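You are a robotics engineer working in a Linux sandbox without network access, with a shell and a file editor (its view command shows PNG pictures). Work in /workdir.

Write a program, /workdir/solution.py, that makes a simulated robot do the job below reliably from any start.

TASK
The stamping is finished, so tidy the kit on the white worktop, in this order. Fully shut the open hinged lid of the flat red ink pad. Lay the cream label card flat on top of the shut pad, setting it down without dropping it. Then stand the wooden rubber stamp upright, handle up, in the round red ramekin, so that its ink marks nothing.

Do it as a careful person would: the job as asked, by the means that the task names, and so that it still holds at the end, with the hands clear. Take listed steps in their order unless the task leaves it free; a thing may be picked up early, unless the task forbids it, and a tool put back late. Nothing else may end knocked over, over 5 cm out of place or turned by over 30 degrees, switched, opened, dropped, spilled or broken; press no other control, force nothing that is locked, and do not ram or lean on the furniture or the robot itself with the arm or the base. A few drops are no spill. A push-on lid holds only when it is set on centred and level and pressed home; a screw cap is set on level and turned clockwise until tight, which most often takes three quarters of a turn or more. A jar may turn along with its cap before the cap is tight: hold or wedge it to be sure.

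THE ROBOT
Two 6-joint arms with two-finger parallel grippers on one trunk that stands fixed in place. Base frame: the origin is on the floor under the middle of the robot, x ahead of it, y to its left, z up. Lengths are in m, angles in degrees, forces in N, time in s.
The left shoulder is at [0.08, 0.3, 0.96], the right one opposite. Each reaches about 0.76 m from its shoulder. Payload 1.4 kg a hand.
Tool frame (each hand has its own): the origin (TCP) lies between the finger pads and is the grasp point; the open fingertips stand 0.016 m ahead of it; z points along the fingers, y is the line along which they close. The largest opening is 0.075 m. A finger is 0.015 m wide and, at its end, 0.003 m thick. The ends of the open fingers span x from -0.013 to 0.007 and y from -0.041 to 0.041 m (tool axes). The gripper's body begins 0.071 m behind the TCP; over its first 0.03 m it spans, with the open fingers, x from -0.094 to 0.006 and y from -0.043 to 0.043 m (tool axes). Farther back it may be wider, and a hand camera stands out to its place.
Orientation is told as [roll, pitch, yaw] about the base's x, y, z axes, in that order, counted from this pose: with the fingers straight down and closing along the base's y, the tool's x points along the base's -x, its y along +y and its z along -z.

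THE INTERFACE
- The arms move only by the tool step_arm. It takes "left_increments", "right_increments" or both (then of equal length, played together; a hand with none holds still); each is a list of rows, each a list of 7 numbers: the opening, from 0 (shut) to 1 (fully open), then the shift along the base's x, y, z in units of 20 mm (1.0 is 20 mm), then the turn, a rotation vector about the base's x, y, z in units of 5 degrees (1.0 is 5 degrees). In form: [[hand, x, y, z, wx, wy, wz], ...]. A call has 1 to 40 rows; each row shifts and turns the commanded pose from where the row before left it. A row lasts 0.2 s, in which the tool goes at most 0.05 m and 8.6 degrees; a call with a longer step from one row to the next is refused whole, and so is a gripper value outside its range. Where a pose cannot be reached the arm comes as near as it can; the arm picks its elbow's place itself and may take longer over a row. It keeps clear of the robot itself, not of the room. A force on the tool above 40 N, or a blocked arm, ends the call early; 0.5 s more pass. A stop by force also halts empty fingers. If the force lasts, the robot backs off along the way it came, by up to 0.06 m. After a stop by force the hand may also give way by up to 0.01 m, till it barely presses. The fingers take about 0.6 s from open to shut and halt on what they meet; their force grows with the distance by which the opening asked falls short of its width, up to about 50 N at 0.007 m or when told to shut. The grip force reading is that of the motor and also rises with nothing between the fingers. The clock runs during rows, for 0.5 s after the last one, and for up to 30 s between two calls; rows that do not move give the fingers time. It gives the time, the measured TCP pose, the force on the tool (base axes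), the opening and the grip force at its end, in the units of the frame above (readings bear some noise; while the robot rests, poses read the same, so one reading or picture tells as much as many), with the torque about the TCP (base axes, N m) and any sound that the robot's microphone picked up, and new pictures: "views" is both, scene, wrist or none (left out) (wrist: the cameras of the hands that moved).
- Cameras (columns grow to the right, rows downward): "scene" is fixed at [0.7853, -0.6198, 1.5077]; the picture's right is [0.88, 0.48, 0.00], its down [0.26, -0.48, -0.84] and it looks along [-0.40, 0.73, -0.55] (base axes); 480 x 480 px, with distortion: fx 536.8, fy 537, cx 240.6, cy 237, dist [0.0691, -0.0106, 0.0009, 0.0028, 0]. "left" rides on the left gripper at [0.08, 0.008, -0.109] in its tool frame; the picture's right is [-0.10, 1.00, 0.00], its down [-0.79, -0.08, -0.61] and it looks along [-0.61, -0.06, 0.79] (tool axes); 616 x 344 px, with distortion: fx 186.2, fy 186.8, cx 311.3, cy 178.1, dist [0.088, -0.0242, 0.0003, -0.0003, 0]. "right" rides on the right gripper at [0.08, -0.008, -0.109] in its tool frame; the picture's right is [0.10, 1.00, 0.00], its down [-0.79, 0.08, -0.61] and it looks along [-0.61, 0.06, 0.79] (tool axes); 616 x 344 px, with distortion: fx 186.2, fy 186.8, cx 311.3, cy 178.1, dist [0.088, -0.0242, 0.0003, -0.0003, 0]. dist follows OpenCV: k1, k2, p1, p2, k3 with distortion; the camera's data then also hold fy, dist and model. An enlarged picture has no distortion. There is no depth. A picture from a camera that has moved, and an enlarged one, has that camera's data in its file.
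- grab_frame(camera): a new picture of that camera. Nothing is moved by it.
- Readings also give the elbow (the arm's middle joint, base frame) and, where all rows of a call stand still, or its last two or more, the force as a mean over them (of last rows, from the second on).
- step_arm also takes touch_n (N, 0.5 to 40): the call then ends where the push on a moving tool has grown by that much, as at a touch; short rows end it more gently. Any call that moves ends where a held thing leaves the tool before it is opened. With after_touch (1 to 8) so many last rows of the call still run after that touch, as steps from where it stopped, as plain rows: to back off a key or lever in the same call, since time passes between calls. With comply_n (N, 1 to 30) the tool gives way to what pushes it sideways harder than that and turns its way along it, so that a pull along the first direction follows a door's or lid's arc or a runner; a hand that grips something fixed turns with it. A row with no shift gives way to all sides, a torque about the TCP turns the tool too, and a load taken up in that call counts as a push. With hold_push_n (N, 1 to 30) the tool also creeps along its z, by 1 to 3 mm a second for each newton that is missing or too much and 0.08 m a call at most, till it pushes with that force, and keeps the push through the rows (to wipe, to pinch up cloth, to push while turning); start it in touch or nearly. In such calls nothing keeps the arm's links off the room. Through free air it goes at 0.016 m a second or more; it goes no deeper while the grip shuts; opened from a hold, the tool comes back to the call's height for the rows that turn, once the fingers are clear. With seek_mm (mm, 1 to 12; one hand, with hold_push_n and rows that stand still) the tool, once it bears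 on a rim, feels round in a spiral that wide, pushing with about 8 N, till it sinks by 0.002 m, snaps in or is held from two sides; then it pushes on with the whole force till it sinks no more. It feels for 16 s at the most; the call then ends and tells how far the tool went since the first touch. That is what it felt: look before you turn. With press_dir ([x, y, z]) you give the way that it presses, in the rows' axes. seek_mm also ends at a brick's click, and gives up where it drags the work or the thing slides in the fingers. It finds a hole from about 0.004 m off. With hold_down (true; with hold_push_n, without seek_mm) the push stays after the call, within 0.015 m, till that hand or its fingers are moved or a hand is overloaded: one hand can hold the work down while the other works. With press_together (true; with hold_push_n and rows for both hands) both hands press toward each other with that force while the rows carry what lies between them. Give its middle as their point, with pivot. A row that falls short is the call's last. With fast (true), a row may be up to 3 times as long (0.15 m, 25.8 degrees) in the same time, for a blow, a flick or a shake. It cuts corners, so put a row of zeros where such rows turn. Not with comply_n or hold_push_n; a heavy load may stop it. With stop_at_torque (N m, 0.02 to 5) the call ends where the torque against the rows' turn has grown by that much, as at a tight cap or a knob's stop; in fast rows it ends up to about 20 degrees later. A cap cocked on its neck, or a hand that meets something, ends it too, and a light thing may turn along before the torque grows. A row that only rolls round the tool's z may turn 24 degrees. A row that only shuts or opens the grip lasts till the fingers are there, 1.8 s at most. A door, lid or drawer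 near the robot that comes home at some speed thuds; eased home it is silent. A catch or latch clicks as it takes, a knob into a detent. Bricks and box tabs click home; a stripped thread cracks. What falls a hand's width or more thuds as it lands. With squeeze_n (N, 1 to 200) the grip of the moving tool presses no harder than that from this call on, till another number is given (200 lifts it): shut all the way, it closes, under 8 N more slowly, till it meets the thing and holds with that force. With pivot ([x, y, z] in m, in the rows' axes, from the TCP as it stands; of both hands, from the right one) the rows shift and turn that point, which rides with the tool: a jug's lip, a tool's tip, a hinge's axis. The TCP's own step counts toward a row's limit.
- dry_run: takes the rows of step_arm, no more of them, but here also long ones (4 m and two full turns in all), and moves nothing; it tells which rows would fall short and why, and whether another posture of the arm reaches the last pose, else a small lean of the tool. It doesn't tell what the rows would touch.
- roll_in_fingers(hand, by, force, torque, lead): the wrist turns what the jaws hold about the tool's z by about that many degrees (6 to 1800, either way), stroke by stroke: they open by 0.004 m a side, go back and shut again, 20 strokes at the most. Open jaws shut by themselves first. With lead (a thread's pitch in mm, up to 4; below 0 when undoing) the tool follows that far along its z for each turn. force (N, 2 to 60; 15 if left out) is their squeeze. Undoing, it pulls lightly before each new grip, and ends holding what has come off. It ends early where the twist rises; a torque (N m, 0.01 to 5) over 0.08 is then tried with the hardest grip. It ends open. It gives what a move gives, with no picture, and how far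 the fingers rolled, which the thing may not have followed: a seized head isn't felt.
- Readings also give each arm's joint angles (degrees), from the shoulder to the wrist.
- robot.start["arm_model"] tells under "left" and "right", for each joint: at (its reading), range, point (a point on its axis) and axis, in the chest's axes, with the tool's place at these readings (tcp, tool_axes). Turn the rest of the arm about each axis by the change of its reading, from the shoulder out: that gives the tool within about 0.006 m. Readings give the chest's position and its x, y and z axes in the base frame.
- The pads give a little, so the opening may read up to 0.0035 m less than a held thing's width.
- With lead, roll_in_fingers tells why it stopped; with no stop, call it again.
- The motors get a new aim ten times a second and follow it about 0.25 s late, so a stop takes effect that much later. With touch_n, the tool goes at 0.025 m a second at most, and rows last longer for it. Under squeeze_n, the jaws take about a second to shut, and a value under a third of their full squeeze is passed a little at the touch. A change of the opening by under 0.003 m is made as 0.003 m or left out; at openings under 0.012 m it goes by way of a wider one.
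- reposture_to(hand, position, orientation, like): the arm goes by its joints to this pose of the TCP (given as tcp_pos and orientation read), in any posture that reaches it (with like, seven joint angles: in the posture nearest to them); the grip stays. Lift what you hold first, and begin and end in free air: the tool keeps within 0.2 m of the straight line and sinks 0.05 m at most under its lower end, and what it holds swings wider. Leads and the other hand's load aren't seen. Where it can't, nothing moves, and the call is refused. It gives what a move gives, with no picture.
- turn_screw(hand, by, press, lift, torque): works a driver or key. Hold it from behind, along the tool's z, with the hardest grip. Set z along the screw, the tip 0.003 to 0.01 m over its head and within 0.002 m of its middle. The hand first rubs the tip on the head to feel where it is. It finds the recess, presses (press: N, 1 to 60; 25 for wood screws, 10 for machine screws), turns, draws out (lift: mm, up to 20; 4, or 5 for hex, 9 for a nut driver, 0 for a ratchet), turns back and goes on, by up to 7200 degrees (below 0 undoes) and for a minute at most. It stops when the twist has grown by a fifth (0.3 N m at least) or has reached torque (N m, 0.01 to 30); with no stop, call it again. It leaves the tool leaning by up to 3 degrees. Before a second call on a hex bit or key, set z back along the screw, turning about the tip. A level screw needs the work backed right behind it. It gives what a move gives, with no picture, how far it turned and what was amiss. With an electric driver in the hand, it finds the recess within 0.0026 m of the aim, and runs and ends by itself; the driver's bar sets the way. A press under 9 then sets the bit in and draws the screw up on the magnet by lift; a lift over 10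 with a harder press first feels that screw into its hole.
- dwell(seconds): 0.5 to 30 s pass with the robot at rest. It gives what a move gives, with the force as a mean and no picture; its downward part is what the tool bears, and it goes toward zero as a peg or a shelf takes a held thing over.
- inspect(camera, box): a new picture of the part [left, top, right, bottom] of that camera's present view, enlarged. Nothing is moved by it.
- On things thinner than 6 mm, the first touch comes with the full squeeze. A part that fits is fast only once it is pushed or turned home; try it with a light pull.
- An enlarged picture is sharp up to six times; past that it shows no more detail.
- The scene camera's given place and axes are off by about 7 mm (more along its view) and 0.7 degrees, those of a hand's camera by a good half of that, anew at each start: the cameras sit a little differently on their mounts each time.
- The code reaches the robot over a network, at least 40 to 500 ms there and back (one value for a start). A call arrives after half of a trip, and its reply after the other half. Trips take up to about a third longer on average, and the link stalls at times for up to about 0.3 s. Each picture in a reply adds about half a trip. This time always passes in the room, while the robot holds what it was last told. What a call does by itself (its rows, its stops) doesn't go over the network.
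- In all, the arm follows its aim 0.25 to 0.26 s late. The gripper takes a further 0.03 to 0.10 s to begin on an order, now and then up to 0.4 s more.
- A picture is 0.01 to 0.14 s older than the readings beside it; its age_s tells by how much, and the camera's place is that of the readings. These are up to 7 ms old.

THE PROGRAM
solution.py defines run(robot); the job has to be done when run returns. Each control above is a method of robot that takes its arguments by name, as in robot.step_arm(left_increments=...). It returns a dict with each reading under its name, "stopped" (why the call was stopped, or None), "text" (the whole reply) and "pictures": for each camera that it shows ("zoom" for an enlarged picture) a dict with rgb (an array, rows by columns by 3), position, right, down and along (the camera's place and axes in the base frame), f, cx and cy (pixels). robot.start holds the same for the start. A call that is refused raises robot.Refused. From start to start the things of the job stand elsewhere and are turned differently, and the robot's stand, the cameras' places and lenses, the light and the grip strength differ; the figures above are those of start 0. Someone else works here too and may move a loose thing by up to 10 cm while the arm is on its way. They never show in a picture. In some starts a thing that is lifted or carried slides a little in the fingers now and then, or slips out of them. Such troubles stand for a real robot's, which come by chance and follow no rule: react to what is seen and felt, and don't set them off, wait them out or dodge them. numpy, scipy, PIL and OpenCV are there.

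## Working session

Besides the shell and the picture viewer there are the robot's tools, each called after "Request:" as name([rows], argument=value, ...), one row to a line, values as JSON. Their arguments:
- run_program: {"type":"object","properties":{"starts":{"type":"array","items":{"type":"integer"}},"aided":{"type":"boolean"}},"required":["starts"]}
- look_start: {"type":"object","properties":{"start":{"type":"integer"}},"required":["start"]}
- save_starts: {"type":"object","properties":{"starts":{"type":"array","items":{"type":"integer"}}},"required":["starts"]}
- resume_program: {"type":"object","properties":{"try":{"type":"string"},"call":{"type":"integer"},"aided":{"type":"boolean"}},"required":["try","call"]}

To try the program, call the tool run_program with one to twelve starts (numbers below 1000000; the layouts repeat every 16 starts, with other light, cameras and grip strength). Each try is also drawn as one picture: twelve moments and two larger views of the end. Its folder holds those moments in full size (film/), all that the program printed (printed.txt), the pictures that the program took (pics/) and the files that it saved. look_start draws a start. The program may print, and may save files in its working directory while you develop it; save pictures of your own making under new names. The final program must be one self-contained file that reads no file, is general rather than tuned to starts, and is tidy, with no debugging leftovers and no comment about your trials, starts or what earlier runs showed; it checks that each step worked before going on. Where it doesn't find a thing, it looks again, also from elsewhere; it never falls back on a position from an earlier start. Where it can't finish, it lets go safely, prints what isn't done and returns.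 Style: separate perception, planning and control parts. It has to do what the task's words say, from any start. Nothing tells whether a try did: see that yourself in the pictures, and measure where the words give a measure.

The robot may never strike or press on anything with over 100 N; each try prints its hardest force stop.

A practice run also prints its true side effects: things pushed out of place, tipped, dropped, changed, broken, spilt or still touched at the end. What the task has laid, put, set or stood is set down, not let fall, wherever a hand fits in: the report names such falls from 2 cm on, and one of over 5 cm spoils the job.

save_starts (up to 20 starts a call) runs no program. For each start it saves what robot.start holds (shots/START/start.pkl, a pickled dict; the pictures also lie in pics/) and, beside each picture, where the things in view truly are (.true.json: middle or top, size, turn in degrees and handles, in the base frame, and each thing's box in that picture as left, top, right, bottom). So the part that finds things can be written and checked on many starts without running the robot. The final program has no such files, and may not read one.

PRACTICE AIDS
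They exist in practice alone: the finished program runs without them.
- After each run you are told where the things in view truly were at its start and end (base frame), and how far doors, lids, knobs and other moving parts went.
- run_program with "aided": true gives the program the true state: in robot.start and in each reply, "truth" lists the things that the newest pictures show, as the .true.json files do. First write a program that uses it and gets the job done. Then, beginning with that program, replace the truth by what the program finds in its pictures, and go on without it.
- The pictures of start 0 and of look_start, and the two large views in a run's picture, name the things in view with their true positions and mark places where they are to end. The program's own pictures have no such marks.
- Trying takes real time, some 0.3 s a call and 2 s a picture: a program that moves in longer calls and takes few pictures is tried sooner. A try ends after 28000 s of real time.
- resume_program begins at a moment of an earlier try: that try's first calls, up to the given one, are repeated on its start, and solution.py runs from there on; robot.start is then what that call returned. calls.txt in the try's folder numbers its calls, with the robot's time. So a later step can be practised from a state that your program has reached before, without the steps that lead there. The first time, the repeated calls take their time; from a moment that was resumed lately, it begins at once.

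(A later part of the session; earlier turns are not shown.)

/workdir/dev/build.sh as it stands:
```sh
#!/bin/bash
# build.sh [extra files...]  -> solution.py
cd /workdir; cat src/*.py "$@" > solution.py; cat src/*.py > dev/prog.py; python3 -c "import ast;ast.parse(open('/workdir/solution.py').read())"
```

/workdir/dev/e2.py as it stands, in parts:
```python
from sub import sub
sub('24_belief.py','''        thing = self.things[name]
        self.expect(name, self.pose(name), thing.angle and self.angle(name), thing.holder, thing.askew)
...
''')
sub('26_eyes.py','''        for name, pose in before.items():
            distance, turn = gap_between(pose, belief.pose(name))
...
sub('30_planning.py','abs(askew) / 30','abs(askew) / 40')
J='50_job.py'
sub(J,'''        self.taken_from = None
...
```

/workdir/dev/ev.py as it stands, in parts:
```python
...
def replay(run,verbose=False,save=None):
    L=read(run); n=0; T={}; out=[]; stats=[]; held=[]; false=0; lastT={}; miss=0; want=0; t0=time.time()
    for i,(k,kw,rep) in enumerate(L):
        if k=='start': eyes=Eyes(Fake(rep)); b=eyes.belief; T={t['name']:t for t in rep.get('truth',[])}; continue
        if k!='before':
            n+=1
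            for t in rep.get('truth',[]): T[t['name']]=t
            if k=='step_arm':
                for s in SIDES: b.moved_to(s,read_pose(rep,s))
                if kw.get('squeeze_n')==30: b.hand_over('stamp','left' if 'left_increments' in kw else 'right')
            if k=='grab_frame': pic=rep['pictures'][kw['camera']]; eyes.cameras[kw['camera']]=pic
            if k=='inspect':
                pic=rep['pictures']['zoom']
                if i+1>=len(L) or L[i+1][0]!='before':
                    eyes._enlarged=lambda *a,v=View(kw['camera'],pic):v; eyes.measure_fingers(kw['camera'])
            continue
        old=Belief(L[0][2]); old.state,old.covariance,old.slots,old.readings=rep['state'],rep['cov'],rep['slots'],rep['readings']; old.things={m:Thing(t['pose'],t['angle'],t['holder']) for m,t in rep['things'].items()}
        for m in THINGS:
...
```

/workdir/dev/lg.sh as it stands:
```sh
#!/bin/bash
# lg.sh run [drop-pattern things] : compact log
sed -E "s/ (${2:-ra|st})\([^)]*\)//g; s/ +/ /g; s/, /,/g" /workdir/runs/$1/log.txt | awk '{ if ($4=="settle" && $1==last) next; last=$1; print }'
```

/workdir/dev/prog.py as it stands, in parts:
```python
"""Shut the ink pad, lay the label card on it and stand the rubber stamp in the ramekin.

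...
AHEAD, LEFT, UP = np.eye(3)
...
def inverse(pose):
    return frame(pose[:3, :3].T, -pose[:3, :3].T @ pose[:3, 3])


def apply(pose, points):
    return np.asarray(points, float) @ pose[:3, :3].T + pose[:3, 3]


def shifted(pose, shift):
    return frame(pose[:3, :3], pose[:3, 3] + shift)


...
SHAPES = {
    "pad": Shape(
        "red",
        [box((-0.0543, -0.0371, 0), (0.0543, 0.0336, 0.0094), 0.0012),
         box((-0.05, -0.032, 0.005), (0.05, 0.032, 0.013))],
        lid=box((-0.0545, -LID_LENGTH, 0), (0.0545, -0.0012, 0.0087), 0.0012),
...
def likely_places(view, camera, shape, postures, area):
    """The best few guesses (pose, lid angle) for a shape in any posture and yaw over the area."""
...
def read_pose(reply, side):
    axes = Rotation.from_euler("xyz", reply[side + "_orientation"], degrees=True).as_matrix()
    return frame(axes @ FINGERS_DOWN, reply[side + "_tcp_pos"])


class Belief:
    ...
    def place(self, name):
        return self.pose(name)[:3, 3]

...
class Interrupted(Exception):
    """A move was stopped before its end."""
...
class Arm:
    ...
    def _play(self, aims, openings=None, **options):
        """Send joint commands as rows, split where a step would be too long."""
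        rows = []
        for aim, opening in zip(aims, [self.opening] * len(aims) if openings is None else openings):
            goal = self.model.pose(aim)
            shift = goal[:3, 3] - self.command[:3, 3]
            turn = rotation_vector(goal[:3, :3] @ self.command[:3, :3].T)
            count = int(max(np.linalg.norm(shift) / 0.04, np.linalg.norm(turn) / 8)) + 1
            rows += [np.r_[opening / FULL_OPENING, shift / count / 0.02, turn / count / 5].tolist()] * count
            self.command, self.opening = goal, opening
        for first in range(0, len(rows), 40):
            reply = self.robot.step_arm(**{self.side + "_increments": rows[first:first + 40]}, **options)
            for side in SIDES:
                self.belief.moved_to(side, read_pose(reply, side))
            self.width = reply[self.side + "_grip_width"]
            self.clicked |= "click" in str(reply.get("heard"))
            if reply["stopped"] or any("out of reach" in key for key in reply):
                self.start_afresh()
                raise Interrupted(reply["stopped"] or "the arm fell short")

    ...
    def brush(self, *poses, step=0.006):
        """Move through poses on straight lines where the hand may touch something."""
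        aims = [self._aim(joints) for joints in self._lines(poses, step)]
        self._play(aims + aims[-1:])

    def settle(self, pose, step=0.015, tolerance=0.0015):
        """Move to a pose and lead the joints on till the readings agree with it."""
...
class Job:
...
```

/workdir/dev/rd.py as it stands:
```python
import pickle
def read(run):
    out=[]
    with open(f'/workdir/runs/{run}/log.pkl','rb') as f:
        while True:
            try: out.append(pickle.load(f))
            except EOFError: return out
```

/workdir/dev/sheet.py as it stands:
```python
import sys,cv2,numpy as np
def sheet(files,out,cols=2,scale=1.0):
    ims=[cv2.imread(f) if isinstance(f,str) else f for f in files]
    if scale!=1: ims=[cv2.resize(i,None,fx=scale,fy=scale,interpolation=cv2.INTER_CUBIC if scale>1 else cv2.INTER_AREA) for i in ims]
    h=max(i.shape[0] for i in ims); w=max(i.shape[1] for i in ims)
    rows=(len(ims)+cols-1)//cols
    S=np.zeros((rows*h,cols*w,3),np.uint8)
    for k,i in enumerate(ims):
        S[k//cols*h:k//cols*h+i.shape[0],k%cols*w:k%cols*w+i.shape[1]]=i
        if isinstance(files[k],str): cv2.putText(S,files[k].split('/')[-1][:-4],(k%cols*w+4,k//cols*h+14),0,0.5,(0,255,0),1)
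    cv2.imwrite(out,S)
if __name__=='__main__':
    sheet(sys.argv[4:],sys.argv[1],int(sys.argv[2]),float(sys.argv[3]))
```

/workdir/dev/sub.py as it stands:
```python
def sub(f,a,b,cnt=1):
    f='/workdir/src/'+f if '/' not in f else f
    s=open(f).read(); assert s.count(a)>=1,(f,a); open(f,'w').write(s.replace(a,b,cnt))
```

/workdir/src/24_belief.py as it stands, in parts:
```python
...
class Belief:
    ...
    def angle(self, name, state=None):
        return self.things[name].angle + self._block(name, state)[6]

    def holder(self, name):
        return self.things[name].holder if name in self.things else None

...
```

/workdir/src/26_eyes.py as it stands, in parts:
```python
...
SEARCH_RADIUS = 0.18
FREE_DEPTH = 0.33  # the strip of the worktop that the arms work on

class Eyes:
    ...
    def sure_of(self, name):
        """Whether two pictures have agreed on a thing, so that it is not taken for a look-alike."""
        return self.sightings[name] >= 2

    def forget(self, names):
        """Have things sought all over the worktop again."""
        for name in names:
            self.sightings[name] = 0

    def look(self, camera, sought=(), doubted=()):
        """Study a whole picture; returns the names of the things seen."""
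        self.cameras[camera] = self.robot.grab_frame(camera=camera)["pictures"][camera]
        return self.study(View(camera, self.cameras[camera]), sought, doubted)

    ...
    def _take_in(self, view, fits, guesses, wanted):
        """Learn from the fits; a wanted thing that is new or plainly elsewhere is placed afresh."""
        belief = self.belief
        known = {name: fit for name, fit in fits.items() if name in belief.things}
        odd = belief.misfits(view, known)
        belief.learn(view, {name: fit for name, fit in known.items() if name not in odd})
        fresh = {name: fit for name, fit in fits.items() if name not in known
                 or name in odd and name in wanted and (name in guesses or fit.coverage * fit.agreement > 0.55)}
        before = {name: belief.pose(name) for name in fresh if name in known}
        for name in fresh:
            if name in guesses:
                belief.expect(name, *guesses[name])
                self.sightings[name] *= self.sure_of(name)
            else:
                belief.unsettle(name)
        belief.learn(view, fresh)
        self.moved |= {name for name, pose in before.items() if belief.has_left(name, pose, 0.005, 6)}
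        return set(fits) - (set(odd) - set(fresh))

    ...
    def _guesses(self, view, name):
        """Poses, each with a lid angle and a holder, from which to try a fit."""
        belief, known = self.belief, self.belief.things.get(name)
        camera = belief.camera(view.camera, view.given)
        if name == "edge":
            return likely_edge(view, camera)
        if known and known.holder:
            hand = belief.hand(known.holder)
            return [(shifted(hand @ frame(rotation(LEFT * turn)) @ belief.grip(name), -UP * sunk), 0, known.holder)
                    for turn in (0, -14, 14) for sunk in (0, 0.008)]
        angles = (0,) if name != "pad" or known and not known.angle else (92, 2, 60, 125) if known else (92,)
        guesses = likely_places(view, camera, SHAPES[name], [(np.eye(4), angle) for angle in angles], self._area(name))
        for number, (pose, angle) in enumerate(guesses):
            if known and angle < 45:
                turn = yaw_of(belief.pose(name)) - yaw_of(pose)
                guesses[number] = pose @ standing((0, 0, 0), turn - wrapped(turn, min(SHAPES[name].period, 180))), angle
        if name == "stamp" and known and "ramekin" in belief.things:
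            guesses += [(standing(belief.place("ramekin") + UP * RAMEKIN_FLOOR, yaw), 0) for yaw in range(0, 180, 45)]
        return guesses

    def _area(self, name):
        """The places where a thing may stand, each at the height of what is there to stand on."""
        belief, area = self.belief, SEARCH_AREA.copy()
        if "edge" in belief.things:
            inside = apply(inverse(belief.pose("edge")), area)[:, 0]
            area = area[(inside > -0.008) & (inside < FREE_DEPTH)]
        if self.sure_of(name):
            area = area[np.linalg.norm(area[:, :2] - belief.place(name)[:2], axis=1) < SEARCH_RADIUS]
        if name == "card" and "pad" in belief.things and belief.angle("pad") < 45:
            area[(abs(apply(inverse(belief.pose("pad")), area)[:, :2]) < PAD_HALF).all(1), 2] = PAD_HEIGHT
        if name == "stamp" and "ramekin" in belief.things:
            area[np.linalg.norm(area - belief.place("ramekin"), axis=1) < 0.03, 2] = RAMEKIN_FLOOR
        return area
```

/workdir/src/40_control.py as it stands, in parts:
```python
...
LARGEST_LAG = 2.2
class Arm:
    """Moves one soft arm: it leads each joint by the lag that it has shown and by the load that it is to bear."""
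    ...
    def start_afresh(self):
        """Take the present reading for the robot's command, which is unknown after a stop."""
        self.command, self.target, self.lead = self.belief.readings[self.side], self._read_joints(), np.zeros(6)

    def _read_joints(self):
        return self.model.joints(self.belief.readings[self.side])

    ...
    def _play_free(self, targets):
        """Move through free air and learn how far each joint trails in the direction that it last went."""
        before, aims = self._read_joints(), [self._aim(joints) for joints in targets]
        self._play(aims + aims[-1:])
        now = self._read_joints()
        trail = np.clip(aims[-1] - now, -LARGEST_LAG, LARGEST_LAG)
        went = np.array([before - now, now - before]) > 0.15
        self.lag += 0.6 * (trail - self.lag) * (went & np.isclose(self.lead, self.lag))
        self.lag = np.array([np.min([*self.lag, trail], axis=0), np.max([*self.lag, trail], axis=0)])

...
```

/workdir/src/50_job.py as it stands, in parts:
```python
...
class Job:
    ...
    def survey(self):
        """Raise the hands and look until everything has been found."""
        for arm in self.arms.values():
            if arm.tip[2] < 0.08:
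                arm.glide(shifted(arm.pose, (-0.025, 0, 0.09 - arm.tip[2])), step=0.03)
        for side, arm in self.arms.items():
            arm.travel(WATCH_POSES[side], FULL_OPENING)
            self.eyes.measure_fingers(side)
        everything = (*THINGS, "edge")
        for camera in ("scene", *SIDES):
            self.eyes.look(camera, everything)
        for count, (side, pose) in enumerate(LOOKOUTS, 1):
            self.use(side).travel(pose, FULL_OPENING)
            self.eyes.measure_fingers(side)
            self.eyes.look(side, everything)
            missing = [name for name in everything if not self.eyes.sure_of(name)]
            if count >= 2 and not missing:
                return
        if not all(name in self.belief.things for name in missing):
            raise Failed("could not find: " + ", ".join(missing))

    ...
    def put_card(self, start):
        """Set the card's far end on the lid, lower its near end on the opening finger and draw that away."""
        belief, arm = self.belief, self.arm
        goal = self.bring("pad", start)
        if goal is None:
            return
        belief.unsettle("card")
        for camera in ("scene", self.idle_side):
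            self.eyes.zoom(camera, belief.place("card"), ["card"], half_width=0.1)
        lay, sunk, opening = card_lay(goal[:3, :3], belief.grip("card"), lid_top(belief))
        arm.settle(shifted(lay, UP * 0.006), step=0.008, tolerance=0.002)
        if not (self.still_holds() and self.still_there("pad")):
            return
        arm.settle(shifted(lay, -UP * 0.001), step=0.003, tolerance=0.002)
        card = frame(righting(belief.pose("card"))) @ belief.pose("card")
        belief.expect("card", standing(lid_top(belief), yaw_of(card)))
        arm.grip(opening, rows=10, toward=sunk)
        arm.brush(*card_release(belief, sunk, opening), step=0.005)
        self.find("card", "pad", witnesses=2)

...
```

```bash
cd /workdir/dev; export OMP_NUM_THREADS=1 OPENBLAS_NUM_THREADS=1; mv ../runs/019_start214 ../runs/x019_start214; time python3 ev.py 019 -b 2>&1 | cut -c1-120 | tail -70
```

```text
019_start208: mean err 0.9 p90 1.5 held 2.0/5 false 0 missed 15/45 37s

019_start209: mean err 1.0 p90 2.1 held 1.3/2 false 0 missed 2/39 20s

019_start210: mean err 0.7 p90 1.2 held 0.5/1 false 0 missed 1/37 20s

019_start211: mean err 0.9 p90 2.4 held 1.2/4 false 1 missed 5/46 19s
   v057 sc saw prsce want  mv p pa(-2,-1) ra(1,0) st(1,-0) ca(-1,1) lid0
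019_start212: mean err 0.8 p90 1.6 held 0.8/3 false 2 missed 5/44 22s
   v066 le saw p--c- want c mv c pa(0,-0) ra(-0,0) st(-0,0) ca(5,-0) lid-0
   v152 ri saw prsc- want  mv c pa(0,1) ra(0,0) st(-0,-0) ca(-0,-0) lid-0
019_start213: mean err 1.2 p90 2.4 held 2.6/6 false 1 missed 0/39 23s
   v110 le saw --sc- want s mv  pa(3,1) ra(-0,-1) st(0,-1) ca(-5,4) lid-0
   v112 le saw --sc- want s mv  pa(3,1) ra(-0,-1) st(0,-1) ca(-5,5) lid-0
   v121 le saw -rsc- want r mv  pa(3,1) ra(0,-1) st(-0,-1) ca(-7,7) lid-0
   v123 le saw -rsc- want sr mv  pa(3,1) ra(0,-1) st(-0,-1) ca(-7,8) lid-0
   v127 le saw -rsc- want sr mv  pa(2,1) ra(-0,-1) st(0,-1) ca(-8,8) lid-0
   v130 le saw -rsc- want sr mv  pa(2,1) ra(-1,-1) st(1,-2) ca(-9,7) lid-0
   v141 sc saw prsc- want  mv c pa(1,2) ra(-0,0) st(0,-0) ca(-0,-0) lid-0
019_start215: mean err 1.1 p90 2.1 held 2.8/5 false 0 missed 5/42 23s

019_start216: mean err 1.2 p90 2.4 held 0.8/6 false 0 missed 5/40 15s

019_start217: mean err 0.8 p90 1.5 held 1.4/7 false 2 missed 0/39 21s
   v084 le saw p-sc- want p mv p pa(5,-1) ra(-0,-0) st(0,0) ca(-6,3) lid-0
   v134 sc saw prsc- want  mv c pa(2,0) ra(-0,-0) st(0,-0) ca(-1,0) lid-0
019_start218: mean err 0.8 p90 1.8 held 0.4/1 false 2 missed 0/34 20s
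   v083 sc saw prsc- want  mv pc pa(0,1) ra(-0,-0) st(1,-1) ca(-0,0) lid0
019_start219: mean err 1.3 p90 2.4 held 1.0/5 false 1 missed 1/38 16s
   v144 sc saw prsce want  mv c pa(1,-1) ra(-1,1) st(-1,1) ca(1,-1) lid-0
ALL err 0.97 p90 1.95 held 1.35 max 4.1 false 0.8 missed 3.5/40
real	2m6.502s
user	3m52.599s
sys	0m0.770s
```

```bash
cd /workdir/dev; export OMP_NUM_THREADS=1 OPENBLAS_NUM_THREADS=1; python3 - <<'E'
from sub import sub
sub('24_belief.py','''    def holder(self, name):''','''    def angle_spread(self, name):
        return np.sqrt(self.covariance.diagonal()[self.slots[name][6]])

    def holder(self, name):''')
sub('26_eyes.py','''FREE_DEPTH = 0.33''','''CONVINCING = 15  # the least merit of a fit that may overrule what is known
FREE_DEPTH = 0.33''')
sub('26_eyes.py','''        fresh = {name: fit for name, fit in fits.items() if name not in known
                 or name in odd and name in wanted and (name in guesses or fit.coverage * fit.agreement > 0.55)}
''','''        plain = {name for name, fit in known.items()
                 if fit.merit > CONVINCING and (name in guesses or fit.coverage * fit.agreement > 0.55)}
        fresh = {name: fit for name, fit in fits.items() if name not in known or name in plain & wanted & set(odd)}
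''')
sub('26_eyes.py','''        angles = (0,) if name != "pad" or known and not known.angle else (92, 2, 60, 125) if known else (92,)
        guesses = likely_places(view, camera, SHAPES[name], [(np.eye(4), angle) for angle in angles], self._area(name))
''','''        guesses = likely_places(view, camera, SHAPES[name], self._postures(name), self._area(name))
''')
sub('26_eyes.py','''    def _area(self, name):''','''    def _postures(self, name):
        """How a thing may stand on the worktop, each way with its lid angle."""
        belief, known = self.belief, self.belief.things.get(name)
        if name != "pad" or known and not known.angle:
            return [(np.eye(4), 0)]
        if self.sure_of(name) and belief.angle_spread(name) < 5:
            return [(np.eye(4), belief.angle(name))]
        return [(np.eye(4), angle) for angle in ((92, 2, 60, 125) if known else (92,))]

    def _area(self, name):''')
sub('50_job.py','''            self.eyes.look(camera, everything)
        for count''','''            self.eyes.look(camera, everything)
        for count''')
sub('50_job.py','''            self.eyes.look(side, everything)
            missing =''','''            self.eyes.look(side, everything)
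            self.eyes.forget(self.eyes.moved)
            self.eyes.moved.clear()
            missing =''')
E
./build.sh dev/hook.py; time python3 ev.py 019 -q 2>&1 | cut -c1-120 | tail -70; python3 ev.py 019_start208 -v | head -12 | cut -c1-120
```

```text
019_start208: mean err 1.0 p90 1.7 held 2.0/5 false 0 missed 3/45 19s
019_start209: mean err 1.0 p90 2.1 held 1.3/2 false 0 missed 2/39 17s
019_start210: mean err 0.7 p90 1.3 held 0.5/1 false 0 missed 1/37 17s
019_start211: mean err 0.9 p90 2.2 held 1.2/4 false 1 missed 5/46 18s
019_start212: mean err 0.8 p90 1.6 held 0.8/3 false 2 missed 5/44 18s
019_start213: mean err 1.2 p90 2.4 held 2.6/6 false 1 missed 0/39 17s
019_start215: mean err 1.1 p90 2.1 held 2.8/5 false 0 missed 5/42 18s
019_start216: mean err 1.2 p90 2.4 held 0.8/6 false 0 missed 5/40 14s
019_start217: mean err 0.8 p90 1.4 held 1.4/7 false 2 missed 0/39 17s
019_start218: mean err 0.8 p90 1.8 held 0.4/1 false 2 missed 0/34 18s
019_start219: mean err 1.3 p90 2.4 held 1.0/5 false 1 missed 1/38 15s
ALL err 0.98 p90 1.95 held 1.35 max 4.1 false 0.8 missed 2.5/40
019_start208: mean err 1.0 p90 1.7 held 2.0/5 false 0 missed 3/45 21s
   v007 sc saw prsce want prsce mv  pa(-1,-2) ra(1,-0) st(1,0) ca(-1,1) lid91
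   v008 le saw prs-- want prsce mv  pa(-1,-0) ra(-0,-0) st(0,0) ca(0,2) lid92
   v009 ri saw prs-- want prsce mv  pa(-0,0) ra(-0,-0) st(0,-0) ca(1,2) lid93
   v011 le saw prsc- want prsce mv  pa(-0,0) ra(-0,-0) st(0,-0) ca(0,0) lid93
   v013 le saw p-sce want prsce mv  pa(-0,0) ra(-0,0) st(0,-1) ca(0,-0) lid93
   v014 sc saw prsce want  mv  pa(-0,-0) ra(-0,0) st(0,-1) ca(0,0) lid93
   v015 ri saw prsc- want  mv  pa(-0,0) ra(-0,-0) st(0,-1) ca(0,0) lid93
   v018 le saw pr--- want p mv  pa(-0,0) ra(-0,0) st(0,-1) ca(1,-0) lid93
   v019 sc saw pr--- want p mv  pa(-1,0) ra(-1,-0) st(1,-1) ca(1,0) lid93
   v020 ri saw prs-- want p mv  pa(-0,3) ra(-1,0) st(0,-1) ca(1,-0) lid95
   v023 le saw prsc- want p mv  pa(-1,2) ra(-1,0) st(1,-1) ca(1,-0) lid95
real	1m44.978s
user	3m7.901s
sys	0m0.636s
```

```bash
cd /workdir/dev; for r in 211 216 218 209; do echo "--- $r"; grep -E ' (press|brush|slide|grip|settle|glide|travel) |==' ../runs/019_start$r/log.txt | sed -E 's/ +/ /g; s/err\[[^]]*\]//; s/ (ra|st|ca)\([^)]*\)//g; s/, /,/g' | awk '/==/{m=$2; next} { if ($8!=last) print m,$1,$2,$4,$5,$8,$9; last=$8 }' | head -32; done
```

```text
--- 211
 1 2s glide tip[281,298,90] pa(490,116,0,y108,t0) lid92.2
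tip_lid 23 34s brush tip[501,119,46] pa(490,115,0,y108,t0) lid3.8
press_lid 35 44s press tip[514,122,24] pa(492,115,0,y108,t0) lid2.5
press_lid 36 46s press tip[513,122,23] pa(492,114,0,y108,t0) lid1.5
drag_card 43 55s grip tip[319,309,263] pa(490,114,0,y108,t0) lid0.0
drag_card 45 60s travel tip[559,-34,55] pa(489,114,0,y108,t0) lid-0.0
drag_card 47 62s glide tip[562,-34,8] pa(489,113,0,y108,t0) lid0.0
drag_card 49 64s press tip[556,-38,5] pa(488,113,0,y108,t0) lid0.0
drag_card 54 72s slide tip[419,-37,5] pa(487,112,0,y108,t0) lid0.0
drag_card 55 74s glide tip[418,-39,53] pa(486,112,0,y108,t0) lid0.0
drag_card 61 81s grip tip[318,309,264] pa(485,112,0,y108,t0) lid0.0
drag_card 62 85s travel tip[434,-49,50] pa(485,112,0,y109,t0) lid0.0
drag_card 65 88s press tip[433,-49,4] pa(484,111,0,y109,t0) lid0.0
drag_card 71 96s glide tip[401,-46,53] pa(483,111,0,y109,t0) lid-0.0
drag_card 77 100s glide tip[405,-46,7] pa(482,111,0,y109,t0) lid-0.0
drag_card 84 107s slide tip[402,-45,7] pa(481,110,0,y109,t0) lid0.0
drag_card 85 109s glide tip[404,-46,59] pa(480,110,0,y109,t0) lid-0.0
pinch_card 90 118s grip tip[348,-42,83] pa(478,109,0,y109,t0) lid0.0
pinch_card 93 122s glide tip[370,-41,17] pa(477,109,0,y109,t0) lid0.0
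pinch_card 95 126s grip tip[379,-45,16] pa(476,109,0,y109,t0) lid0.0
put_card 96 129s glide tip[409,-43,50] pa(475,109,0,y109,t0) lid0.0
put_card 97 132s glide tip[472,112,58] pa(475,108,0,y109,t0) lid0.0
put_card 101 134s glide tip[471,110,49] pa(474,108,0,y109,t0) lid0.0
put_card 103 136s glide tip[473,108,46] pa(475,108,0,y109,t0) lid0.0
put_card 108 141s settle tip[471,113,46] pa(489,119,0,y118,t0) lid-0.0
put_card 109 144s grip tip[466,114,32] pa(490,119,0,y119,t0) lid0.0
--- 216
 1 2s travel tip[321,308,263] pa(592,337,0,y-13,t0) lid92.2
press_lid 31 40s press tip[585,323,24] pa(593,337,0,y-13,t0) lid2.7
press_lid 33 43s press tip[582,323,20] pa(591,338,0,y-13,t0) lid-0.0
drag_card 45 60s slide tip[347,114,5] pa(592,339,0,y-13,t0) lid-0.0
drag_card 52 68s glide tip[360,115,9] pa(592,340,0,y-13,t0) lid0.0
drag_card 59 76s glide tip[349,119,59] pa(592,341,0,y-13,t0) lid0.0
pinch_card 68 88s glide tip[320,124,18] pa(592,342,0,y-13,t0) lid0.0
put_card 74 102s glide tip[582,341,69] pa(593,343,0,y-13,t0) lid0.0
put_card 81 108s settle tip[584,338,57] pa(593,344,0,y-13,t0) lid0.0
put_card 83 110s glide tip[582,339,51] pa(593,344,0,y-12,t0) lid0.0
put_card 84 113s grip tip[584,341,46] pa(592,346,0,y-12,t0) lid-0.0
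--- 218
 1 2s glide tip[280,298,91] pa(609,143,0,y-8,t0) lid92.2
press_lid 44 85s press tip[606,123,23] pa(610,143,0,y-8,t0) lid2.9
press_lid 45 87s press tip[604,123,20] pa(609,143,0,y-8,t0) lid1.3
press_lid 46 88s press tip[603,122,18] pa(609,144,0,y-8,t0) lid-0.0
press_lid 47 91s glide tip[605,122,72] pa(607,144,0,y-8,t0) lid0.0
put_card 77 147s glide tip[604,155,56] pa(608,144,0,y-8,t0) lid0.0
put_card 79 157s brush tip[573,205,80] pa(604,150,0,y-7,t0) lid0.0
--- 209
 1 2s glide tip[282,297,90] pa(601,60,0,y90,t0) lid92.2
drag_card 49 75s travel tip[514,111,57] pa(600,60,0,y90,t0) lid0.0
drag_card 57 86s slide tip[407,109,7] pa(599,60,0,y90,t0) lid0.0
drag_card 65 95s press tip[417,110,5] pa(598,60,0,y90,t0) lid0.0
pinch_card 75 111s grip tip[352,113,97] pa(597,60,0,y90,t0) lid0.0
pinch_card 79 116s glide tip[382,115,25] pa(596,60,0,y90,t0) lid0.0
put_card 86 128s glide tip[598,68,72] pa(595,60,0,y90,t0) lid0.0
```

```bash
cd /workdir/dev; ./lg.sh 019_start212 'ra|st|pa' | sed -n '/== drag_card 48/,/== pinch/p' | cut -c1-130
```

```text
== drag_card 48
 v049 sc saw prs-- want moved E ca(450,-20,-0,y-3,t0) lid-0.0 e380
 v050 ri saw prsc- want moved E ca(450,-20,-0,y-3,t0) lid-0.0 e380
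 51 72s l travel tip[464,-22,58] err[-0.6,0.1,2.6] w0.0 T ca(448,-20,1,y-3,t0) lid-0.0
 v052 le saw p--c- want c moved E ca(449,-19,-0,y-3,t0) lid-0.0 e379
 53 74s l glide tip[463,-22,5] err[-0.8,-0.2,-5.6] w0.0 T ca(448,-20,1,y-3,t0) lid-0.0
 56 77s l settle tip[465,-23,11] err[1.6,-0.4,0.7] w0.0 T ca(448,-20,1,y-3,t0) lid-0.0
 57 78s l press tip[463,-21,3] err[-0.9,1.3,-1.9] w0.0 T ca(448,-20,1,y-3,t0) lid-0.0
 v058 le saw p--c- want c moved E ca(449,-19,-0,y-3,t0) lid-0.0 e379
 61 83s l slide tip[401,-20,7] err[4.4,6.6,-0.7] w0.0 T ca(395,-16,1,y-3,t0) lid-0.0
 62 85s l glide tip[401,-20,57] err[0.2,0.7,0.4] w0.0 T ca(394,-16,1,y-3,t0) lid-0.0
 v063 le saw p--c- want c moved c E ca(387,-13,1,y-1,t0) lid-0.0 e379
 v064 sc saw ---c- want c moved c E ca(391,-14,0,y-2,t0) lid-0.0 e378
 v066 le saw p--c- want c moved c E ca(397,-15,-0,y-2,t0) lid-0.0 e379
 v068 le saw p---- want c moved E ca(397,-15,-0,y-2,t0) lid-0.0 e379
 v069 sc saw ----- want c moved E ca(397,-15,-0,y-2,t0) lid-0.0 e379
 v070 ri saw p-sc- want c moved E ca(395,-15,0,y-2,t0) lid-0.0 e379
== drag_card 70
 v071 sc saw prsc- want moved E ca(395,-15,0,y-2,t0) lid-0.0 e379
 v072 ri saw p-sc- want moved E ca(395,-15,0,y-2,t0) lid-0.0 e379
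 73 92s l travel tip[409,-18,59] err[-0.7,-0.4,3.3] w0.0 T ca(394,-16,1,y-3,t0) lid-0.0
 v074 le saw p--c- want c moved E ca(395,-15,0,y-2,t0) lid-0.0 e379
 75 94s l glide tip[409,-18,9] err[-0.4,-0.3,-1.3] w0.0 T ca(394,-16,1,y-3,t0) lid-0.0
 76 95s l press tip[406,-16,3] err[-3.6,2.0,-2.7] w0.0 T ca(394,-16,1,y-3,t0) lid-0.0
 v077 le saw p--c- want c moved E ca(395,-15,0,y-2,t0) lid-0.0 e379
 80 99s l slide tip[399,-16,6] err[2.7,1.7,-1.4] w0.0 T ca(390,-14,1,y-2,t0) lid-0.0
 81 101s l glide tip[399,-15,59] err[-0.2,0.7,2.7] w0.0 T ca(389,-13,1,y-2,t0) lid-0.0
 v082 le saw p--c- want c moved E ca(388,-14,0,y-1,t0) lid-0.1 e379
== pinch_card 82
```

```bash
cd /workdir/dev; ./lg.sh 019_start211 'ra|st' | sed -n '/== pinch_card/,/== grasp/p' | cut -c1-150; grep -E '^ +10[3-9] ' ../runs/019_start211/log.txt | sed -E "s/ (ra|st)\([^)]*\)//g; s/ +/ /g" | cut -c1-150; ./lg.sh 019_start218 'ra|st' | sed -n '/== put_card/,/== grasp/p' | cut -c1-150
```

```text
== pinch_card 86
 v087 sc saw prsce want moved E pa(478,112,-0,y109,t0) ca(387,-42,0,y96,t0) lid0.0 e377
 v088 ri saw --sc- want moved E pa(478,112,-0,y109,t0) ca(387,-42,0,y96,t0) lid0.0 e377
 90 118s l grip tip[348,-42,83] err[0.5,0.1,-2.9] w71.1 T pa(478,109,0,y109,t0) ca(388,-45,1,y96,t0) lid0.0
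 90 118s l travel tip[348,-42,83] err[0.5,0.1,-2.9] w71.1 T pa(478,109,0,y109,t0) ca(388,-45,1,y96,t0) lid0.0
 v091 le saw ---c- want c moved E pa(478,112,-0,y109,t0) ca(387,-42,0,y96,t0) lid0.0 e377
 92 120s l glide tip[353,-42,15] err[0.3,-0.3,-0.7] w71.1 T pa(478,109,0,y109,t0) ca(388,-45,1,y96,t0) lid0.0
 93 122s l glide tip[370,-41,17] err[-0.1,0.7,0.6] w71.1 T pa(477,109,0,y109,t0) ca(388,-45,1,y96,t0) lid0.0
 94 123s l glide tip[378,-43,15] err[-0.0,-0.6,-0.7] w71.1 T pa(477,109,0,y109,t0) ca(388,-45,1,y96,t0) lid0.0
 95 126s l grip tip[379,-45,16] err[0.9,-2.7,0.5] w0.3 T pa(476,109,0,y109,t0) ca(394,-46,11,y96,t20) lid0.0
== put_card 95
 96 129s l glide tip[409,-43,50] err[0.7,-1.4,3.5] w0.3 T pa(475,109,0,y109,t0) ca(424,-45,44,y96,t20) lid0.0
 97 132s l glide tip[472,112,58] err[-0.4,1.8,0.7] w0.3 T pa(475,108,0,y109,t0) ca(485,113,50,y108,t35) lid0.0
 v098 le saw p--c- want p moved E pa(478,111,-0,y109,t0) ca(485,120,50,y108,t35) lid0.0 e377
 v099 sc saw ---c- want c moved E pa(478,112,-0,y109,t0) ca(485,119,52,y108,t35) lid0.0 e377
 v100 ri saw p---- want c moved E pa(477,112,-0,y109,t0) ca(485,119,51,y108,t35) lid0.0 e377
 101 134s l glide tip[471,110,49] err[-0.8,0.6,-0.7] w0.3 T pa(474,108,0,y109,t0) ca(483,111,40,y108,t35) lid0.0
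 v102 le saw p--c- want p moved E pa(477,112,-0,y108,t0) ca(482,115,41,y108,t35) lid0.0 e377
 103 136s l glide tip[473,108,46] err[1.2,-1.8,2.9] w0.3 T pa(475,108,0,y109,t0) ca(485,108,36,y108,t34) lid0.0
 108 141s l settle tip[471,113,46] err[-0.6,3.4,2.6] w0.3 T pa(489,119,0,y118,t0) ca(482,111,36,y109,t34) lid-0.0
 109 144s l grip tip[466,114,32] err[-7.4,4.0,-9.9] w45.8 T pa(490,119,0,y119,t0) ca(482,114,18,y106,t0) lid0.0
 110 149s l brush tip[423,99,77] err[-1.7,0.5,-1.3] w45.8 T pa(490,119,0,y119,t0) ca(480,113,18,y106,t0) lid0.0
 v111 le saw p--c- want cp moved p E pa(495,121,-0,y119,t0) ca(484,118,18,y106,t0) lid0.0 e377
 v112 sc saw p--ce want p moved p E pa(490,122,-0,y119,t0) ca(480,117,18,y106,t0) lid0.0 e377
 v113 ri saw ---c- want p moved p E pa(490,122,-0,y119,t0) ca(481,117,18,y106,t0) lid0.0 e377
 v115 le saw p--c- want cp moved E pa(490,122,-0,y119,t0) ca(480,117,18,y106,t0) lid0.0 e377
== grasp_stamp 115
 103 136s l glide tip[473, 108, 46] err[1.2, -1.8, 2.9] w0.3 T pa(475,108,0,y109,t0) ca(485,108,36,y108,t34) lid0.0
 108 141s l settle tip[471, 113, 46] err[-0.6, 3.4, 2.6] w0.3 T pa(489,119,0,y118,t0) ca(482,111,36,y109,t34) lid-0.0
 109 144s l grip tip[466, 114, 32] err[-7.4, 4.0, -9.9] w45.8 T pa(490,119,0,y119,t0) ca(482,114,18,y106,t0) lid0.0
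== put_card 69
 70 135s l glide tip[409,62,92] err[0.1,0.3,0.1] w0.3 T pa(607,144,0,y-8,t0) ca(430,52,84,y-139,t20) lid0.0
 71 139s l glide tip[604,152,108] err[2.0,-0.9,0.6] w0.3 T pa(607,144,0,y-8,t0) ca(614,132,96,y-179,t35) lid-0.0
 v072 le saw p--c- want p moved E pa(606,147,-0,y-8,t0) ca(612,135,97,y-2,t34) lid-0.0 e378
 v073 sc saw p--c- want c moved E pa(606,147,-0,y-8,t0) ca(613,135,96,y1,t35) lid-0.0 e378
 v074 ri saw p--c- want c moved E pa(606,147,-0,y-8,t0) ca(613,135,96,y1,t34) lid-0.0 e378
 75 144s l glide tip[604,154,62] err[0.8,-0.2,-0.6] w0.3 T pa(607,144,0,y-8,t0) ca(613,137,50,y-180,t35) lid0.0
 v076 le saw p--c- want p moved E pa(606,148,-0,y-8,t0) ca(612,140,50,y0,t35) lid-0.0 e378
 77 147s l glide tip[604,155,56] err[1.5,0.9,-0.1] w0.3 T pa(608,144,0,y-8,t0) ca(613,138,44,y-180,t35) lid0.0
 78 150s l grip tip[602,152,47] err[-1.9,-0.6,-2.6] w59.8 T pa(608,144,0,y-8,t0) ca(608,136,19,y-179,t0) lid-0.0
 79 157s l brush tip[573,205,80] err[0.8,1.0,-5.2] w59.8 T pa(604,150,0,y-7,t0) ca(605,151,18,y-179,t0) lid0.0
 v080 le saw p--c- want cp moved E pa(606,148,-0,y-8,t0) ca(606,148,18,y1,t0) lid-0.0 e378
 v081 sc saw ----- want moved E pa(606,148,-0,y-8,t0) ca(606,148,18,y1,t0) lid-0.0 e378
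 v082 ri saw --s-- want moved E pa(606,148,-0,y-8,t0) ca(606,148,18,y1,t0) lid-0.0 e378
== grasp_stamp 82
```

```bash
cd /workdir/dev; ls ../runs/019_start211/v10* ../runs/019_start211/v11[0-4]*; python3 sheet.py /tmp/s.png 2 1 ../runs/019_start211/v{098,099,100,104}.jpg
```

```text
../runs/019_start211/v100.jpg
../runs/019_start211/v102.jpg
../runs/019_start211/v111.jpg
../runs/019_start211/v112.jpg
../runs/019_start211/v113.jpg[ WARN:0@0.021] global loadsave.cpp:275 findDecoder imread_('../runs/019_start211/v104.jpg'): can't open/read file: check file path/integrity
Traceback (most recent call last):
  File "/workdir/dev/sheet.py", line 13, in <module>
    sheet(sys.argv[4:],sys.argv[1],int(sys.argv[2]),float(sys.argv[3]))
    ~~~~~^^^^^^^^^^^^^^^^^^^^^^^^^^^^^^^^^^^^^^^^^^^^^^^^^^^^^^^^^^^^^^
  File "/workdir/dev/sheet.py", line 5, in sheet
    h=max(i.shape[0] for i in ims); w=max(i.shape[1] for i in ims)
  File "/workdir/dev/sheet.py", line 5, in <genexpr>
    h=max(i.shape[0] for i in ims); w=max(i.shape[1] for i in ims)
          ^^^^^^^
AttributeError: 'NoneType' object has no attribute 'shape'
```

View /tmp/s.png

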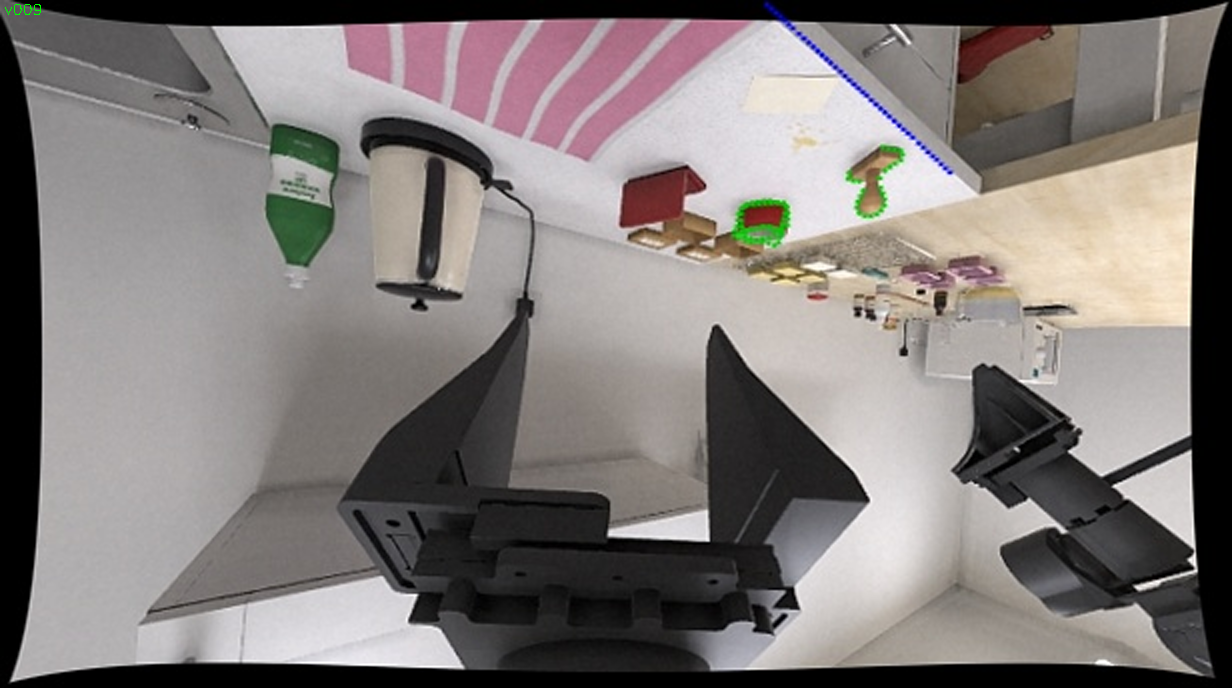

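```bash
cd /workdir/dev; export OMP_NUM_THREADS=1 OPENBLAS_NUM_THREADS=1; python3 - <<'E'
from sub import sub
sub('50_job.py','''        arm.settle(shifted(lay, UP * 0.006), step=0.008, tolerance=0.002)
''','''        arm.settle(shifted(lay, UP * 0.007), step=0.008, tolerance=0.002)
''')
sub('50_job.py','''        arm.settle(shifted(lay, -UP * 0.001), step=0.003, tolerance=0.002)
''','''        arm.brush(shifted(lay, UP * 0.001), step=0.003)
''')
E
cat > slips.py <<'E'
from rp import *
import glob,os
for d in sorted(p for a in sys.argv[1:] for p in glob.glob(f'/workdir/runs/*{a}_*')):
    run=os.path.basename(d)
    try: L=read(run)
    except Exception: continue
    held=None; o={'label card':[],'rubber stamp':[]}; rep0=None
    for k,kw,rep in L:
        if k=='step_arm':
            side='left' if 'left_increments' in kw else 'right'; rows=kw[side+'_increments']; w=rep[side+'_grip_width']
            T={t['name']:t for t in rep.get('truth',[])}
            for n in o:
                if n in T and rows[-1][0]==0 and (w>.02 if n[0]=='r' else .0002<w<.003) and np.linalg.norm(np.subtract(T[n]['centre'],rep[side+'_tcp_pos']))<.06:
                    o[n].append(apply(inverse(read_pose(rep,side)),T[n]['centre'])*1000)
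    print(run,*[f"{n[-5:]} "+' '.join(f'{np.linalg.norm(b-a):.0f}' for a,b in zip(v,v[1:4]))+f' tot {np.linalg.norm(v[-1]-v[0]):.0f} |' for n,v in o.items() if len(v)>1])
E
python3 slips.py 014 018 019 2>&1 | tail -40
```

```text
014_start100  card 2 7 2 tot 10 | stamp 1 1 1 tot 25 |
014_start101  card 3 tot 3 | stamp 1 3 0 tot 2 |
014_start102  card 1 11 1 tot 11 | stamp 0 2 2 tot 3 |
014_start103  card 2 5 0 tot 4 | stamp 1 2 1 tot 1 |
014_start109  card 1 5 3 tot 7 | stamp 2 2 1 tot 3 |
014_start110  card 1 8 1 tot 9 | stamp 1 1 1 tot 1 |
014_start112  card 1 6 3 tot 6 | stamp 1 1 2 tot 2 |
014_start3  card 1 0 2 tot 1 | stamp 1 1 1 tot 3 |
014_start9  card 2 10 2 tot 11 | stamp 1 2 1 tot 2 |
018_start107  card 1 3 1 tot 3 | stamp 1 1 1 tot 2 |
018_start200  card 3 6 1 tot 6 | stamp 1 1 1 tot 1 |
018_start201  card 2 7 1 tot 8 | stamp 1 2 0 tot 2 |
018_start202  card 2 2 1 tot 4 | stamp 1 2 1 tot 1 |
018_start203  card 1 2 1 tot 3 | stamp 1 1 1 tot 5 |
018_start205  card 1 7 1 tot 7 | stamp 1 0 0 tot 1 |
018_start206  card 1 5 3 tot 7 | stamp 1 1 1 tot 2 |
018_start207  card 2 7 3 tot 9 | stamp 1 2 3 tot 3 |
018_start9  card 1 15 1 tot 16 | stamp 1 2 1 tot 1 |
019_start208  card 1 14 7 tot 10 | stamp 0 1 1 tot 2 |
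019_start209  card 1 3 1 tot 4 | stamp 0 1 1 tot 1 |
019_start210  card 2 1 1 tot 1 | stamp 1 0 1 tot 2 |
019_start211  card 0 2 3 tot 1 | stamp 1 1 1 tot 2 |
019_start212  card 2 7 1 tot 9 | stamp 1 3 2 tot 1 |
019_start213  card 1 6 0 tot 7 | stamp 1 2 1 tot 2 |
019_start215  card 1 5 1 tot 4 | stamp 1 0 1 tot 2 |
019_start216  card 2 6 1 tot 5 | stamp 1 2 0 tot 1 |
019_start217  card 3 7 0 tot 9 | stamp 1 3 1 tot 2 |
019_start218  card 2 7 0 tot 6 | stamp 2 3 1 tot 3 |
019_start219  card 2 2 0 tot 3 | stamp 1 0 1 tot 4 |
x014_start107
x018_start204  card 1 4 0 tot 3 | stamp 1 3 1 tot 3 |
x019_start214
```

```bash
cd /workdir/dev; export OMP_NUM_THREADS=1 OPENBLAS_NUM_THREADS=1; python3 - <<'E'
from sub import sub
sub('40_control.py','''        now = self._read_joints()
        trail =''','''        now = self._read_joints()
        if abs(aims[-1] - now).max() > 3 * LARGEST_LAG:
            self.start_afresh()
            raise Interrupted("the arm did not follow")
        trail =''')
E
cat > x_drop.py <<'E'

# ---- dev: let go of each load once, on the way
import random
_D={'done':set(),'at':None}
_bring=Job.bring
def _b(self,target,start):
    if self.load not in _D['done'] and self.load in _DROPS:
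        _D['done'].add(self.load); r=random.Random(int(self.belief.place('pad')[1]*1e6)); _D['at']=[r.choice((1,2,2)),r.uniform(.2,.9),self.load]; _P.marks.append(f"DROP{_D['at'][0]}@{_D['at'][1]:.1f}")
    return _bring(self,target,start)
Job.bring=_b
_play=Arm._play
def _p(self,aims,openings=None,**k):
    if _D['at']:
        _D['at'][0]-=1
        if not _D['at'][0]:
            i=int(len(aims)*_D['at'][1]); aims=list(aims)+[aims[-1]]*max(0,i+7-len(aims)); openings=np.zeros(len(aims)); openings[i:i+4]=.02 if _D['at'][2]=='card' else .045; _D['at']=None
    return _play(self,aims,openings,**k)
Arm._play=_p
_DROPS=('card','stamp')
E
./build.sh dev/hook.py; (timeout 500 python3 mock.py 6 2>&1 | tail -3) & (timeout 500 python3 mock.py 7 2>&1 | tail -3); wait; ./build.sh dev/hook.py dev/x_drop.py
```

```text
Done: the pad is shut, the card lies on it and the stamp stands in the ramekin.
tip22 press35 drag44 pinch54 put63 grasp75 put85 review104 calls 111 sim 117s real 20s
   card [ 6.  6. 18.] stamp [-0.  0.  8.] lid 0
Done: the pad is shut, the card lies on it and the stamp stands in the ramekin.
tip14 press27 drag39 drag53 pinch66 put75 grasp87 put97 review118 calls 125 sim 134s real 22s
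   card [ 1.  6. 18.] stamp [-0.  0.  8.] lid 0
```

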